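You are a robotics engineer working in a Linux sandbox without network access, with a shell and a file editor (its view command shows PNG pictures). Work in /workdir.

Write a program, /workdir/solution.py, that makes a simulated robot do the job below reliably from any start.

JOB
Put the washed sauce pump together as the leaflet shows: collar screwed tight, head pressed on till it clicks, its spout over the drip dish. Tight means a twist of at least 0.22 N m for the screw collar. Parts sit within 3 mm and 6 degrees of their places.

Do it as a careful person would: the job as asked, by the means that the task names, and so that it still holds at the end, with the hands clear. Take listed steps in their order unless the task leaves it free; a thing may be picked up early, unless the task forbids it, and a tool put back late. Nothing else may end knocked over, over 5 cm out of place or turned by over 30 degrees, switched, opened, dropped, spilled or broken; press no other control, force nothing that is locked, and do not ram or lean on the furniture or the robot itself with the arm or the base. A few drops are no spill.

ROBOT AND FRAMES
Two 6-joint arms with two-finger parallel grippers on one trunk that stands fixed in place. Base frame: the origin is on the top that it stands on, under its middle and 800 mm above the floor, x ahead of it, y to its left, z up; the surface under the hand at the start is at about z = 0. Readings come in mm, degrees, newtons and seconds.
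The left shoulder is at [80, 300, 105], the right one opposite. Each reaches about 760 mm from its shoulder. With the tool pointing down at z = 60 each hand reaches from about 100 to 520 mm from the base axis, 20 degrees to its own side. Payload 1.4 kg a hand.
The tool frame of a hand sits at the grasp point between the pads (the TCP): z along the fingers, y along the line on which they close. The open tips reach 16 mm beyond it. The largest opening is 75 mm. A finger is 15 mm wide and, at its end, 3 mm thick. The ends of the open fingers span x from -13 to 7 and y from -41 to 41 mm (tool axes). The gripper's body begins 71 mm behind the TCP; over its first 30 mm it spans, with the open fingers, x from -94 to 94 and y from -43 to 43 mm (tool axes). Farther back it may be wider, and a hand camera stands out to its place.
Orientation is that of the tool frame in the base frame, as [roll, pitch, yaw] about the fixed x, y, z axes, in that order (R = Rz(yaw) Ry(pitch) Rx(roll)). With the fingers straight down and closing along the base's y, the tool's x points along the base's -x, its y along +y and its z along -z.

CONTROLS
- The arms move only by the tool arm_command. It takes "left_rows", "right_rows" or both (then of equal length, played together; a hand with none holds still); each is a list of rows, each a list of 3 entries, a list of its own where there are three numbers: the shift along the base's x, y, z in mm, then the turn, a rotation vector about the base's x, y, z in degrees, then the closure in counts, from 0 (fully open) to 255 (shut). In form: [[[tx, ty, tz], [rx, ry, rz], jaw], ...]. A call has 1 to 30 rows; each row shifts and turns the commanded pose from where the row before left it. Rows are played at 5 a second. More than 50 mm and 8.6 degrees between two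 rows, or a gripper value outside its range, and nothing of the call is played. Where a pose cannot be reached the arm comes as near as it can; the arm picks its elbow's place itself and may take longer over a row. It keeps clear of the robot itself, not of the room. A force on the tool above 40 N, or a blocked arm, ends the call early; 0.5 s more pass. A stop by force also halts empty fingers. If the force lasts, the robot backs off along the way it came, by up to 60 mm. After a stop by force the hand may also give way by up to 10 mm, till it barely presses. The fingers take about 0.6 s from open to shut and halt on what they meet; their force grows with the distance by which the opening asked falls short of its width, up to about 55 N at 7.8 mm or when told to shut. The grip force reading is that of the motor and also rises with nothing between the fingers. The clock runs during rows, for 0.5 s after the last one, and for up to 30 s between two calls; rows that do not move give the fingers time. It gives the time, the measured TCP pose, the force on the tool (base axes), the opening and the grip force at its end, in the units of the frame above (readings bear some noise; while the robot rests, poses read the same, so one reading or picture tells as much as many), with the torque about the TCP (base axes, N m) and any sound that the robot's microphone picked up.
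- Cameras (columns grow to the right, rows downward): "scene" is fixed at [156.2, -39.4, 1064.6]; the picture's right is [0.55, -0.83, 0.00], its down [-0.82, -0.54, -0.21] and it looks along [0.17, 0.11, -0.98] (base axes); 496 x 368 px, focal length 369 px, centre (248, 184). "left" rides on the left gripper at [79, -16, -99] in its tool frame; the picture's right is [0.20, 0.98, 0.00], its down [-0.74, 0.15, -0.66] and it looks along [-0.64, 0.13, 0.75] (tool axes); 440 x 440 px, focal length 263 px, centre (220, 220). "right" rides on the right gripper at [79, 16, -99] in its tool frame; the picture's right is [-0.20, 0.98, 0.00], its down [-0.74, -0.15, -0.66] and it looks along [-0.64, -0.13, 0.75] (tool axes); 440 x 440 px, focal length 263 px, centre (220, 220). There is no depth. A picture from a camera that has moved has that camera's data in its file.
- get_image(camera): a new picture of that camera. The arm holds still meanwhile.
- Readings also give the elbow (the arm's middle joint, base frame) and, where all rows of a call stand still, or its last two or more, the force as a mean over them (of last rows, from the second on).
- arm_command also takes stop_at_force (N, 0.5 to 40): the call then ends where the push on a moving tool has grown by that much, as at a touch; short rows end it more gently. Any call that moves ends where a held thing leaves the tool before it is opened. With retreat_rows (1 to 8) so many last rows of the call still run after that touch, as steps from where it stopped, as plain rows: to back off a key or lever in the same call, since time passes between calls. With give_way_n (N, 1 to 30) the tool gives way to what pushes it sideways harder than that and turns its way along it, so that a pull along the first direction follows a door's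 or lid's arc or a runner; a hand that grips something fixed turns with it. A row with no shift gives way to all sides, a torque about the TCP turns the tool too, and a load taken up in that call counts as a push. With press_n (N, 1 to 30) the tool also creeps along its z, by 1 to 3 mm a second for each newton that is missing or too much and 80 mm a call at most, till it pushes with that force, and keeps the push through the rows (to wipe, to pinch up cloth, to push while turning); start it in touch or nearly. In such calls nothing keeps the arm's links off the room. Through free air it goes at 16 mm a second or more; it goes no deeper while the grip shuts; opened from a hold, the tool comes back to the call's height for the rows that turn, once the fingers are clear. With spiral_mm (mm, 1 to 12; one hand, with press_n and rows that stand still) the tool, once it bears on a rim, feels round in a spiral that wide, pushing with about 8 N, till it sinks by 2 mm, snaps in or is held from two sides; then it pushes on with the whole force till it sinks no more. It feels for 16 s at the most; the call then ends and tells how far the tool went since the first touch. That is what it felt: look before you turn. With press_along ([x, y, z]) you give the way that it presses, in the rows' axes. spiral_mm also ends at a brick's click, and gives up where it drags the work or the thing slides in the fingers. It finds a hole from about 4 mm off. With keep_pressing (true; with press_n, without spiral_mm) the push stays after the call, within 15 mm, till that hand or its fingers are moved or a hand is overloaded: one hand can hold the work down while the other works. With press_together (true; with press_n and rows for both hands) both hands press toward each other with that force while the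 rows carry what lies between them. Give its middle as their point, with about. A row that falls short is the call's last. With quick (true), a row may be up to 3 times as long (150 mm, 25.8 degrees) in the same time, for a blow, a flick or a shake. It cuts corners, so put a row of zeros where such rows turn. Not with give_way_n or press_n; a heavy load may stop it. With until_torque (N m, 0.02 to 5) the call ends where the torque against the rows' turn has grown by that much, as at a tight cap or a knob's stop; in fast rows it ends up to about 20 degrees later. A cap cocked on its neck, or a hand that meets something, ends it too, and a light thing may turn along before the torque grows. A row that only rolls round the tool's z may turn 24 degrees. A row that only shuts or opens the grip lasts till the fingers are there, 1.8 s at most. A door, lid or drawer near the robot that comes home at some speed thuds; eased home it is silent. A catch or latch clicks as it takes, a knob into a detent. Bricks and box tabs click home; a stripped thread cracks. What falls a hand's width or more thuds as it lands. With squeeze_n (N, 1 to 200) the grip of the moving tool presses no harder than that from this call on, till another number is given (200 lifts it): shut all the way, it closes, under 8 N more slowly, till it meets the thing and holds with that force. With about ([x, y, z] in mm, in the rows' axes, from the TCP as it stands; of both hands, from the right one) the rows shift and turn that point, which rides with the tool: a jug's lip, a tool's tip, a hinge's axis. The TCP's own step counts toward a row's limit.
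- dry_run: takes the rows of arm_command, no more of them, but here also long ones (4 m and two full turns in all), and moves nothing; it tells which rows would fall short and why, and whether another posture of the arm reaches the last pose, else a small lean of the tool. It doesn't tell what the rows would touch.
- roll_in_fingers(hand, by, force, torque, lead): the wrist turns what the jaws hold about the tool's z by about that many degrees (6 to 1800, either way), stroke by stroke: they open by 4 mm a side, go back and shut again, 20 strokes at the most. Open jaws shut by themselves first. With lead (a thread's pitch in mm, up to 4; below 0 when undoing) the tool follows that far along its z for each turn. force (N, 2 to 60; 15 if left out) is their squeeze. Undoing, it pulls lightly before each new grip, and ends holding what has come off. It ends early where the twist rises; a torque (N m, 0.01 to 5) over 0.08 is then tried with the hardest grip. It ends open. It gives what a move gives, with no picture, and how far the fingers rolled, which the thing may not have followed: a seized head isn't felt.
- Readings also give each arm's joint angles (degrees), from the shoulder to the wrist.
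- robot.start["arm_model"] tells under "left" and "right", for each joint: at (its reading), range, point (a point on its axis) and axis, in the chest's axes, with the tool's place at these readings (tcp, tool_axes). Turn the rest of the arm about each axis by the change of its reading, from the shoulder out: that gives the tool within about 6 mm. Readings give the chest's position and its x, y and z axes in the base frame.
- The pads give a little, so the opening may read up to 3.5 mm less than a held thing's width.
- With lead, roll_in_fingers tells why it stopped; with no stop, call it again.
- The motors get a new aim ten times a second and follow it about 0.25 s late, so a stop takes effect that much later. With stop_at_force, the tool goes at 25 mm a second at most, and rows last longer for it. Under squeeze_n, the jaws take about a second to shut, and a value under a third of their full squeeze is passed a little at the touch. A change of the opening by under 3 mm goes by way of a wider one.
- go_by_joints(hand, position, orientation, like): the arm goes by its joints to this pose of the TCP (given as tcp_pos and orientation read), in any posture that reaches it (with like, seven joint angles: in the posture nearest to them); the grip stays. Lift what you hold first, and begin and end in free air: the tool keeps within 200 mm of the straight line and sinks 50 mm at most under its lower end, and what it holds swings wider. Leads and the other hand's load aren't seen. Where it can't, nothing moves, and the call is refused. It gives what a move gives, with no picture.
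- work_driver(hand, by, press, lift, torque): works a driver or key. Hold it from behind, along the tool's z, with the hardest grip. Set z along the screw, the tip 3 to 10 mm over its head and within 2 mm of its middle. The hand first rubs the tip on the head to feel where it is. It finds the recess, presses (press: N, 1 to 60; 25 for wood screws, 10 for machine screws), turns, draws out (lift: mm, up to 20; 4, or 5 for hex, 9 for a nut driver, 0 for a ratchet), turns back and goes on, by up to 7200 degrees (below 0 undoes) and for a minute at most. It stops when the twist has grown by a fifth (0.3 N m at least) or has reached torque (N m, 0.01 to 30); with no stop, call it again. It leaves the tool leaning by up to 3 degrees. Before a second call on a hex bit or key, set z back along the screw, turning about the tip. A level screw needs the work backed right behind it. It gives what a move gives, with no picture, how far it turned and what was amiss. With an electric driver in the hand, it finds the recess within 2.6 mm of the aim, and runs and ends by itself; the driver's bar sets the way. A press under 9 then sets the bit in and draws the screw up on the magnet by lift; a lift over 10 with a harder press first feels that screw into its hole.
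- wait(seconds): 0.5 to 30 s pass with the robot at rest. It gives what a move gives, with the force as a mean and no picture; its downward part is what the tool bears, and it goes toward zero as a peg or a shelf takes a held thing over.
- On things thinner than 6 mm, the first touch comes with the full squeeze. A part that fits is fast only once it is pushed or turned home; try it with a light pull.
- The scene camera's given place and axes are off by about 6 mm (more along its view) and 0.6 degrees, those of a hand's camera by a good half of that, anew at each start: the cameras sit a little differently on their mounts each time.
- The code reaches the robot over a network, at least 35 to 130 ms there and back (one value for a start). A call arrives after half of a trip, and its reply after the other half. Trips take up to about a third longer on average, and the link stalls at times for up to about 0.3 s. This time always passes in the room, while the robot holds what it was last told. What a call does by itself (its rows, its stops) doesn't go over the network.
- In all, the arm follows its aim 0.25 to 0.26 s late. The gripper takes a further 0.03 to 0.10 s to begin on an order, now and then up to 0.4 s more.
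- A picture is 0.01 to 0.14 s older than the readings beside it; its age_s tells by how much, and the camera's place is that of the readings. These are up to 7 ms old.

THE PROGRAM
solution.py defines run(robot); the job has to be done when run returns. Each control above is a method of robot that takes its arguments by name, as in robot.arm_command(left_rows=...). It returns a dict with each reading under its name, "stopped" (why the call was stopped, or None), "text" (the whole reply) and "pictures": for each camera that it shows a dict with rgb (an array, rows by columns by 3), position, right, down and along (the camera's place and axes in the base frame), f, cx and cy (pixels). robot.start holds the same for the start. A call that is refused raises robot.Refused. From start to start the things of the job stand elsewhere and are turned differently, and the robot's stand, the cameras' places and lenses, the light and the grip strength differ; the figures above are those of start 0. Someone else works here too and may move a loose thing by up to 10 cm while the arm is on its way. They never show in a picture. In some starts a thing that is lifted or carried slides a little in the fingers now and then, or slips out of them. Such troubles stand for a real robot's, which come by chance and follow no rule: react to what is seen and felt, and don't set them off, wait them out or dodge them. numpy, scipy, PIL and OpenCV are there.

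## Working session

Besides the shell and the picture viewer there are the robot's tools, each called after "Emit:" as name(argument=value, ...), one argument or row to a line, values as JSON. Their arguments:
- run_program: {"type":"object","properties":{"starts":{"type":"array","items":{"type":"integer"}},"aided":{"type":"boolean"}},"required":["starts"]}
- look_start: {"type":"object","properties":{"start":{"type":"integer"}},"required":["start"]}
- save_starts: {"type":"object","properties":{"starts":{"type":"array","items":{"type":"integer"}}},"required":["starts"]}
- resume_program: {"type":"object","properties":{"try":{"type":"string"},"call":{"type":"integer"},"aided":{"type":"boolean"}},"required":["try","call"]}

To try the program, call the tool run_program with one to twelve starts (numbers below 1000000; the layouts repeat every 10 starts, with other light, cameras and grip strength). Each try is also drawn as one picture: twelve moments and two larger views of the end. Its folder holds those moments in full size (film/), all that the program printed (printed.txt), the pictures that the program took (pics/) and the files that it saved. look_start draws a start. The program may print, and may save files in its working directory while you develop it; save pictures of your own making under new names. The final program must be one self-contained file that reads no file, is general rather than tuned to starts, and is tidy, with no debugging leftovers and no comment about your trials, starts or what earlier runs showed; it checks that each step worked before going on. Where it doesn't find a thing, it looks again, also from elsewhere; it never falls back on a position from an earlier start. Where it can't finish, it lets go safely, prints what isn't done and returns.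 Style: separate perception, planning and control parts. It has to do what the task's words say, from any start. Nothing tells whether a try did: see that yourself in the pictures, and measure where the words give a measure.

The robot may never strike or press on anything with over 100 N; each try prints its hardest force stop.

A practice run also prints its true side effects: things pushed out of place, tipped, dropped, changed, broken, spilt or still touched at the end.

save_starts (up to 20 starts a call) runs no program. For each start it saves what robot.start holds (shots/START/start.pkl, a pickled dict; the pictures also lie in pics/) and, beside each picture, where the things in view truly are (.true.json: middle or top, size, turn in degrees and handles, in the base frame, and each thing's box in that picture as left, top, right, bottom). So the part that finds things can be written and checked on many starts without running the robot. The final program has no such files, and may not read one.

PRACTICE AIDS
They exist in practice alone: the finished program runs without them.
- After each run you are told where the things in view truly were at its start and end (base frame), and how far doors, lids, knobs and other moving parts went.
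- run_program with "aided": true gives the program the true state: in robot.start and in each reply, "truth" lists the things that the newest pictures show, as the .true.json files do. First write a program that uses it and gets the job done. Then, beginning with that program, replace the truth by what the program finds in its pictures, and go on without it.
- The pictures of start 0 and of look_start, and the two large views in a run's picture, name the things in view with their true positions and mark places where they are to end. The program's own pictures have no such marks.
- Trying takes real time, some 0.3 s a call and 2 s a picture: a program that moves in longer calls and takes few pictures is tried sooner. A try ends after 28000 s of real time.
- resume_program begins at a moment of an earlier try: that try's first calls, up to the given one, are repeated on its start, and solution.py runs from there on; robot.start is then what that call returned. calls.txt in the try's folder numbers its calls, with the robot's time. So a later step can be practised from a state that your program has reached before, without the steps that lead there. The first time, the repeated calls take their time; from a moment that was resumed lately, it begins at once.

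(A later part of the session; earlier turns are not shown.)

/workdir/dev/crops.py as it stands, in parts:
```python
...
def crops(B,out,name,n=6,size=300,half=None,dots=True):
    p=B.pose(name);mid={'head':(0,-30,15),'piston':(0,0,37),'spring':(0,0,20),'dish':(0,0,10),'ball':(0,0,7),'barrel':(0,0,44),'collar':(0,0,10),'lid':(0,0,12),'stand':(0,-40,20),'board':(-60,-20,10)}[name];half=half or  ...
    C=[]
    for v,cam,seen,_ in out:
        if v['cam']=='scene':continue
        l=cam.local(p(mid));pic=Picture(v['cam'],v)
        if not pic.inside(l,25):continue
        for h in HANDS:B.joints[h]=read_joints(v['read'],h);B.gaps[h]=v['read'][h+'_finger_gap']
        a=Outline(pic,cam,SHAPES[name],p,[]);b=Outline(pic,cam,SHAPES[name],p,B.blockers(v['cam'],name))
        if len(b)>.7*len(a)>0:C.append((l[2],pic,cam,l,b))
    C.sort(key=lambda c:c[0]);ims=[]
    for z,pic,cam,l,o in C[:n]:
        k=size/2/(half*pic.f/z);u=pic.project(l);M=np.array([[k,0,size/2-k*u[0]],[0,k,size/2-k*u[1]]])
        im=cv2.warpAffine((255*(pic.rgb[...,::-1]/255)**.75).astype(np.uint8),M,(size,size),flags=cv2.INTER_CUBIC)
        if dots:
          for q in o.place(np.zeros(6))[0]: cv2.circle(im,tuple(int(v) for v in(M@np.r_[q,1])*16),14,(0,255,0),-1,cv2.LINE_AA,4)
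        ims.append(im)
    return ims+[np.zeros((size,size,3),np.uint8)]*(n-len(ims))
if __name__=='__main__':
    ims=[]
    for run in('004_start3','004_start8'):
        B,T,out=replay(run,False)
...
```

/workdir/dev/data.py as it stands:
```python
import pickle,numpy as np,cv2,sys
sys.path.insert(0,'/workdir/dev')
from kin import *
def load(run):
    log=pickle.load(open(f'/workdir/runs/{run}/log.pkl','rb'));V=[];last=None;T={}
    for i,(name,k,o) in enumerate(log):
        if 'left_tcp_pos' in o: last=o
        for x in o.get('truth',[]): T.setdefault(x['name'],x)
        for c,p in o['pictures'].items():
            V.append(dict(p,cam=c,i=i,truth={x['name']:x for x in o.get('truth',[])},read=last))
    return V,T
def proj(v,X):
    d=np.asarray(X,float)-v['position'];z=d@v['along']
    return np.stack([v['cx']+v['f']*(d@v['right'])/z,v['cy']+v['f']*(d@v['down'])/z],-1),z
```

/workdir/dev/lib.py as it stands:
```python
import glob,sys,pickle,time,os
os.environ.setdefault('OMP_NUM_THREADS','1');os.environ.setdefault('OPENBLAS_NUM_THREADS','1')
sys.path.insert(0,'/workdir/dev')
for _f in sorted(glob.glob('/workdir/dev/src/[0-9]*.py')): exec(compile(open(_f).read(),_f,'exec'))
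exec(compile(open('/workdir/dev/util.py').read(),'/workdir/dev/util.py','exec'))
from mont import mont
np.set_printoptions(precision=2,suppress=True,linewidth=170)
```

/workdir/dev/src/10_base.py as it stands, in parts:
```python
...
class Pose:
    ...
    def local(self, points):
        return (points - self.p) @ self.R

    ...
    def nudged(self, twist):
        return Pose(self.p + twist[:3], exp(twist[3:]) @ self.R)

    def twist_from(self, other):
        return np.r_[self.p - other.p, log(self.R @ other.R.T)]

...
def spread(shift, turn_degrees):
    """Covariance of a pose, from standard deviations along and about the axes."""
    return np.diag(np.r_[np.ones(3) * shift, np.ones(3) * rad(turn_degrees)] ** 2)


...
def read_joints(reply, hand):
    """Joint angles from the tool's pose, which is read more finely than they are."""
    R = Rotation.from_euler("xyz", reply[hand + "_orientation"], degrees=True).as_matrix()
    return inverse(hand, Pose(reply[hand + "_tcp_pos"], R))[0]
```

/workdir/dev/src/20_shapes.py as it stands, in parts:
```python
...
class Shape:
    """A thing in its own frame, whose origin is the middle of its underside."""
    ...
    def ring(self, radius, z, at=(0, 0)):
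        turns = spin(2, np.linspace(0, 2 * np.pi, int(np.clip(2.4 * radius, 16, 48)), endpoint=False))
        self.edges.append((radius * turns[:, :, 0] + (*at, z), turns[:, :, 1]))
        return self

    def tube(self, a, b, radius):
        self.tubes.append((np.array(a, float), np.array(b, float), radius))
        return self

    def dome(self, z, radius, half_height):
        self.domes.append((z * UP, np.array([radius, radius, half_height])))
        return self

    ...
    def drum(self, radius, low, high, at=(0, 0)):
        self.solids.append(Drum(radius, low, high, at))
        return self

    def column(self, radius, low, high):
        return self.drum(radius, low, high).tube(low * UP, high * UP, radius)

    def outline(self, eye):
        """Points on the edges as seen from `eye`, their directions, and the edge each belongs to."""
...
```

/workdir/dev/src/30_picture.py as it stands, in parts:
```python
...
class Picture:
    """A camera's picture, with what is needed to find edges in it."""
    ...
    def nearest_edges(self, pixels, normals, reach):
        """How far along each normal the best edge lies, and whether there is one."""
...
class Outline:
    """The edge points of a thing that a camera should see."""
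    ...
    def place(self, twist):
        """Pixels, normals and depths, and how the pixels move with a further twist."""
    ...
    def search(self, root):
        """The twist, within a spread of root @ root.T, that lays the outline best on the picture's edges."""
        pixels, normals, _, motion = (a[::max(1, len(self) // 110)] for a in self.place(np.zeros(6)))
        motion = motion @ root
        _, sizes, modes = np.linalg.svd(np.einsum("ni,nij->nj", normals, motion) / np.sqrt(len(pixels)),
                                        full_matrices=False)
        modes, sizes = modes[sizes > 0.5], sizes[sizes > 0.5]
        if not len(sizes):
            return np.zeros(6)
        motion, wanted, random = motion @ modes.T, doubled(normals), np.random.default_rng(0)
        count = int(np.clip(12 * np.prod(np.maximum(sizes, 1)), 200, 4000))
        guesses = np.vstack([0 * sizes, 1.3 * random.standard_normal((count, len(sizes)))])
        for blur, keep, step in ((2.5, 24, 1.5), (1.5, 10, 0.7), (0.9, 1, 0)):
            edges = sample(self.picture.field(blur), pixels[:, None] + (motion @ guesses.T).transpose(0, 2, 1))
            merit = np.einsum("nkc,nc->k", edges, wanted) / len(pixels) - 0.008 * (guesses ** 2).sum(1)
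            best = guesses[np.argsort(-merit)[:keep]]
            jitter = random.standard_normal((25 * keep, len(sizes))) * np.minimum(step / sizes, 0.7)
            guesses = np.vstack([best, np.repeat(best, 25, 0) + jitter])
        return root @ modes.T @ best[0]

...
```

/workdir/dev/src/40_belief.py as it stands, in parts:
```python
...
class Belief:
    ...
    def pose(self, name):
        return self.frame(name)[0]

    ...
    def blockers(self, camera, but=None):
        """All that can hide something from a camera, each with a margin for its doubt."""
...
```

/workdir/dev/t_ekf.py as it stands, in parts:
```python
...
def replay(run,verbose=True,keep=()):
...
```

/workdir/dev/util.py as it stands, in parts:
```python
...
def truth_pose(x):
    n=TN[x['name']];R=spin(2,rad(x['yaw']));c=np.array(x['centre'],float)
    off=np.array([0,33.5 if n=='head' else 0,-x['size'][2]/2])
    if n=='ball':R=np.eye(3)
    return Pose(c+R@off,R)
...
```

View /workdir/dev/v/a.png

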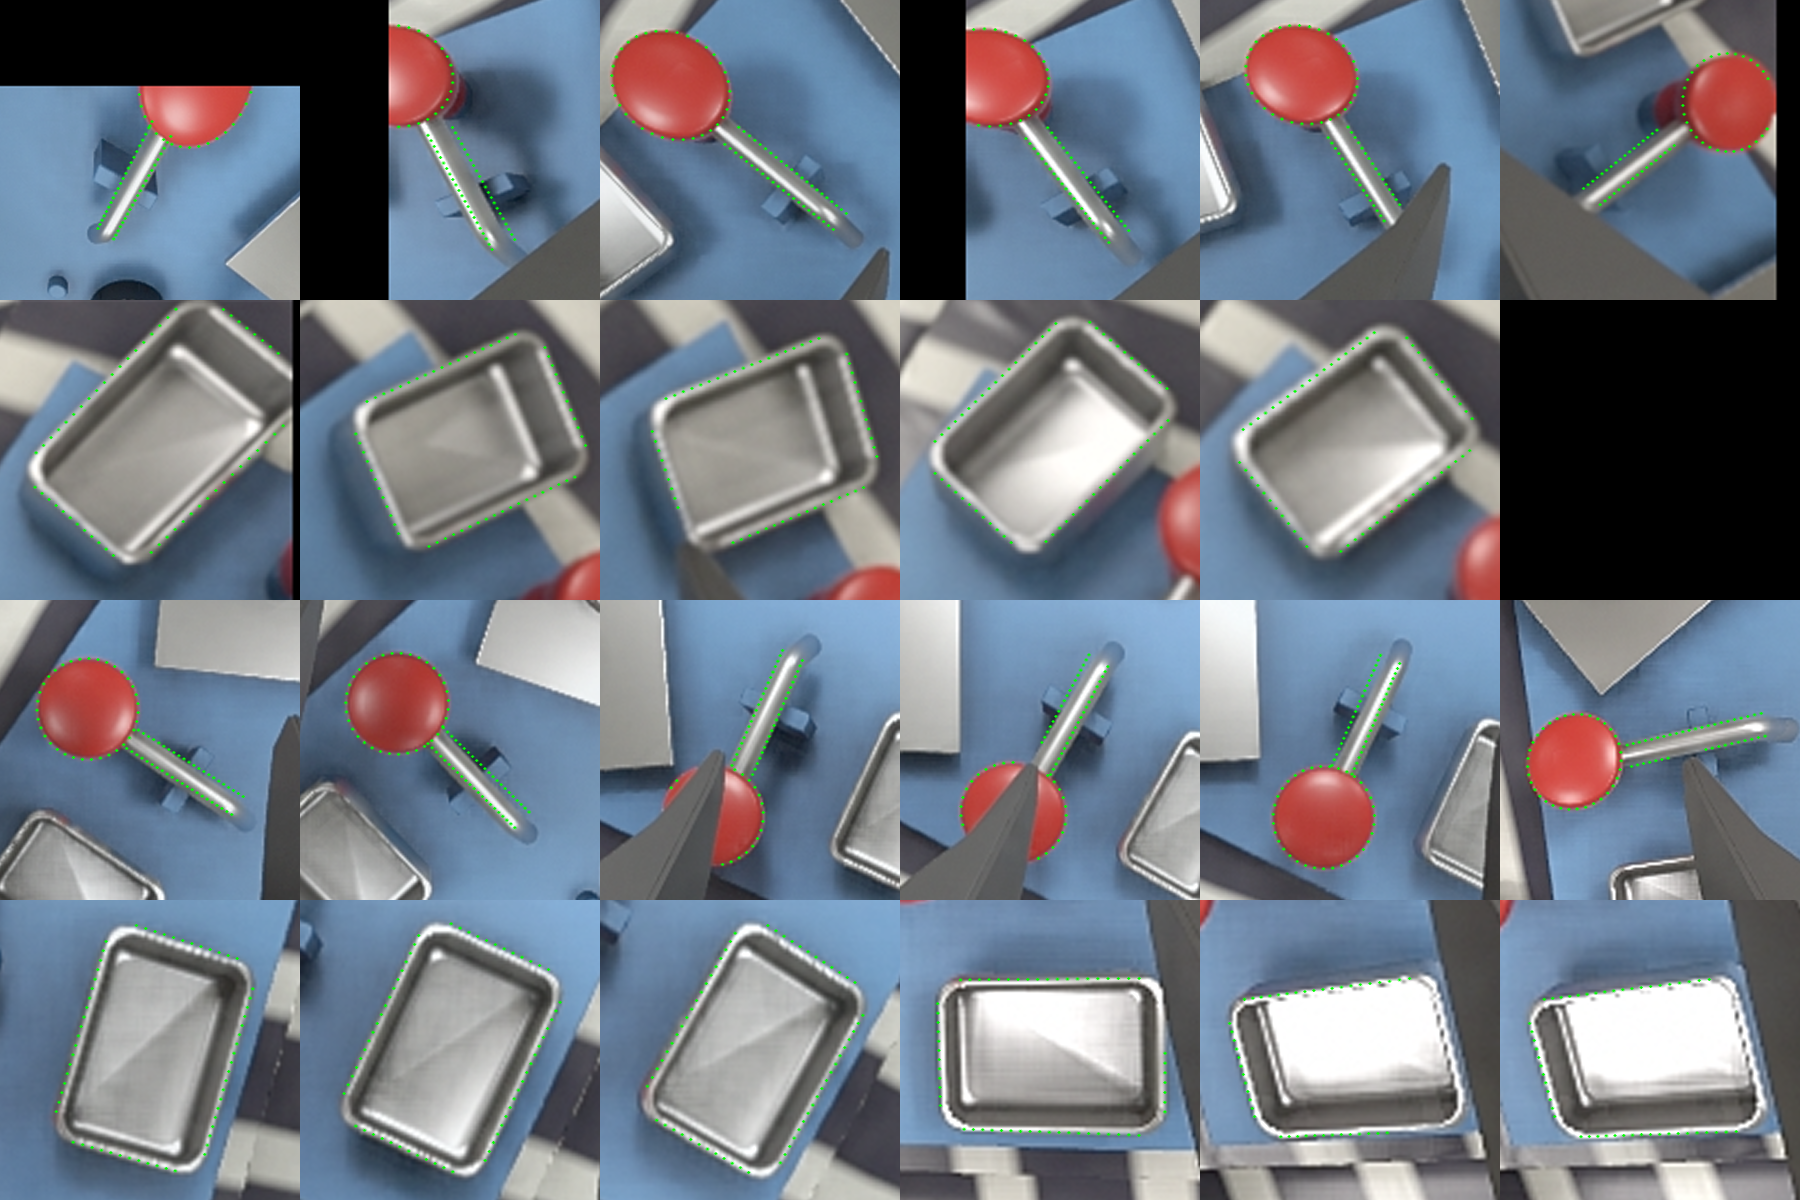

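```bash
cd /workdir/dev; cat > tune.py <<'E'
from t_ekf import *
def tune(build,p0,sets,rounds=(4,3,2.5,2,1.5,1.5),near=330,sd=2.):
    """sets: list of dict(pose, cov, views=[(pic,cam,blockers)])"""
    keys=list(p0);x=np.array([p0[k] for k in keys],float);x0=x.copy();K=len(x)
    mk=lambda x:build(type('g',(),dict(zip(keys,x))))
    for s in sets:s['p0']=s['pose']
    for reach in rounds:
        S=mk(x);Sd=[mk(x+1e-3*e) for e in np.eye(K)];N=K+6*len(sets);H=np.zeros((N,N));b=np.zeros(N);sup=[];per={}
        for i,s in enumerate(sets):
            sl=np.r_[0:K,K+6*i:K+6*i+6]
            for pic,cam,bl in s['views']:
                if norm(cam.p-s['pose'].p)>near:continue
                o=Outline(pic,cam,S,s['pose'],bl)
                if len(o)<12:continue
                eye=s['pose'].local(cam.p);A=S.outline(eye)[0];idx=[np.flatnonzero((A==p).all(1))[0] for p in o.points]
                D=[t.outline(eye)[0] for t in Sd]
                if any(len(d)!=len(A) for d in D):continue
                u,n,z,M=o.place(np.zeros(6));J=np.einsum('ni,nij->nj',n,M);Jp=np.stack([((d-A)[idx]@s['pose'].R.T*J[:,:3]).sum(1)/1e-3 for d in D],1)
                off,ok=pic.nearest_edges(u,n,reach);w=ok/(1+(off/(.35*reach))**2)/1.;JJ=np.c_[Jp,J]
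                Cn=np.diag(1/np.maximum(w,1e-6))+J[:,:3]@J[:,:3].T*.3**2;W=np.linalg.inv(Cn)
                H[np.ix_(sl,sl)]+=JJ.T@W@JJ;b[sl]+=JJ.T@W@off;g=ok&(abs(off)<.9);sup.append(g.mean())
                for e in set(o.edge):per.setdefault(e,[]).append(g[o.edge==e].mean())
            Wi=np.linalg.inv(s['cov']);H[K+6*i:K+6*i+6,K+6*i:K+6*i+6]+=Wi;b[K+6*i:K+6*i+6]+=Wi@s['p0'].twist_from(s['pose'])
        H[:K,:K]+=np.eye(K)/sd**2;b[:K]+=(x0-x)/sd**2;d=np.linalg.solve(H,b);x+=d[:K]
        for i,s in enumerate(sets):s['pose']=s['pose'].nudged(d[K+6*i:K+6*i+6])
    e=np.sqrt(np.diag(np.linalg.inv(H)))
    print('views',len(sup),'support %.2f'%np.mean(sup),' '.join('%s=%.2f(%.2f)'%t for t in zip(keys,x,e)),'\n   edges',{int(k):round(float(np.mean(v)),2) for k,v in sorted(per.items())},[s['pose'].p.round(1).tolist() for s in sets])
    return mk(x)
def old_sets(name,R):
    sets=[]
    for B,T,out in R:
        if name not in B.value:continue
        views=[]
        for v,cam,seen,_ in out:
            if v['cam']=='scene' or sum(m.count for m in seen.values() if m)<200:continue
            for h in HANDS:B.joints[h]=read_joints(v['read'],h);B.gaps[h]=v['read'][h+'_finger_gap']
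            views.append((Picture(v['cam'],v),cam,B.blockers(v['cam'],name)))
        x=[x for x in T.values() if TN.get(x['name'])==name][0]
        sets.append(dict(pose=truth_pose(x) if x['tilt']==0 else B.pose(name),cov=spread((1,1,.1),(.1,.1,2)) if x['tilt']==0 else spread((1,1,1),(1,1,2)),views=views))
    return sets
if __name__=='__main__':
    R=[replay(r,False) for r in('004_start3','004_start8')]
    def dish(g):
        s=Shape().box(60,40,0,17)
        for k in(1,-1): s.tube((-25.2,k*g.d/2,g.z),(25.2,k*g.d/2,g.z),g.r).tube((k*g.w/2,-15.2,g.z),(k*g.w/2,15.2,g.z),g.r)
        return s
    tune(dish,dict(w=65.5,d=45,z=18.5,r=1.7),old_sets('dish',R))
    tune(lambda g:Shape().dome(g.z,g.r,g.h).drum(17,25,30).drum(9,0,25).tube((0,-22,g.z1),(0,-68,g.z2),g.t).tube((0,0,1),(0,0,17),g.s),dict(z=27.6,r=19.6,h=5.5,z1=20,z2=18,t=4.5,s=9),old_sets('head',R))
    tune(lambda g:Shape().ring(g.r,g.z).drum(8,0,38).tube((0,0,1),(0,0,37),g.t),dict(r=9,z=39,t=9),old_sets('spring',R))
    tune(lambda g:Shape().ring(g.r,g.z).drum(4.6,14,74).drum(9,0,g.h).tube((0,0,16),(0,0,72),g.t).tube((0,0,1),(0,0,12),g.f).ring(g.f,g.h),dict(r=4.8,z=75,t=5,f=9.6,h=14),old_sets('piston',R))
    tune(lambda g:Shape().dome(g.z,g.r,g.r).drum(4,3,11),dict(r=7,z=7),old_sets('ball',R))
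    tune(lambda g:Shape().ring(g.r,g.z).ring(g.i,g.z).ring(g.r,0).column(g.r,0,g.z-.01),dict(r=26,z=19.9,i=5.7),old_sets('collar',R))
    tune(lambda g:Shape().ring(g.f,g.z).ring(g.b,g.z).drum(g.f,85,g.z).drum(13,0,85).tube((0,0,8),(0,0,84),g.r).ring(g.f,g.z0),dict(f=18.6,z=88,b=10.2,r=13.6,z0=85),old_sets('barrel',R))
E
python3 tune.py; python3 crops.py spring piston ball
```

```text
views 16 support 0.84 w=66.30(0.16) d=46.19(0.12) z=19.25(0.40) r=1.16(0.03) 
   edges {0: 0.75, 1: 0.85, 2: 1.0, 3: 0.81, 4: 0.91, 5: 0.81, 6: 0.98, 7: 0.98} [[268.6, 269.0, 54.0], [202.1, 149.8, 54.0]]
views 25 support 0.79 z=26.71(0.65) r=19.57(0.05) h=7.66(1.18) z1=19.82(0.80) z2=19.88(0.97) t=3.53(0.05) s=9.00(2.00) 
   edges {0: 0.71, 1: 0.72, 2: 0.0, 3: 0.0, 4: 0.93} [[332.8, 254.5, 65.0], [271.0, 188.2, 64.6]]
views 16 support 0.63 r=8.58(0.09) z=38.98(0.34) t=9.04(0.07) 
   edges {0: 0.52, 1: 0.67, 2: 0.76} [[269.0, 78.6, 54.0], [265.2, 278.8, 48.0]]
views 19 support 0.67 r=4.51(0.07) z=73.72(0.30) t=5.03(0.04) f=9.44(0.07) h=12.73(0.38) 
   edges {0: 0.75, 1: 0.69, 2: 0.63, 3: 0.68, 4: 0.58, 5: 0.75} [[494.3, -11.6, 48.5], [458.8, -31.5, 48.5]]
views 18 support 0.59 r=6.61(0.08) z=7.82(0.33) 
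   edges {0: 0.59} [[268.9, 38.0, 54.0], [193.7, -44.2, 48.0]]
views 31 support 0.85 r=26.17(0.04) z=19.41(0.22) i=5.71(0.07) 
   edges {0: 0.87, 1: 0.92, 2: 0.84, 3: 0.76, 4: 0.85} [[364.7, 118.0, 54.1], [194.0, 254.3, 48.0]]
views 30 support 0.87 f=18.68(0.03) z=88.57(0.17) b=10.14(0.04) r=13.70(0.04) z0=88.57(0.17) 
   edges {0: 0.88, 1: 0.89, 2: 0.88, 3: 0.83, 4: 0.87} [[432.7, 105.8, 54.0], [438.3, -103.7, 48.0]]
```

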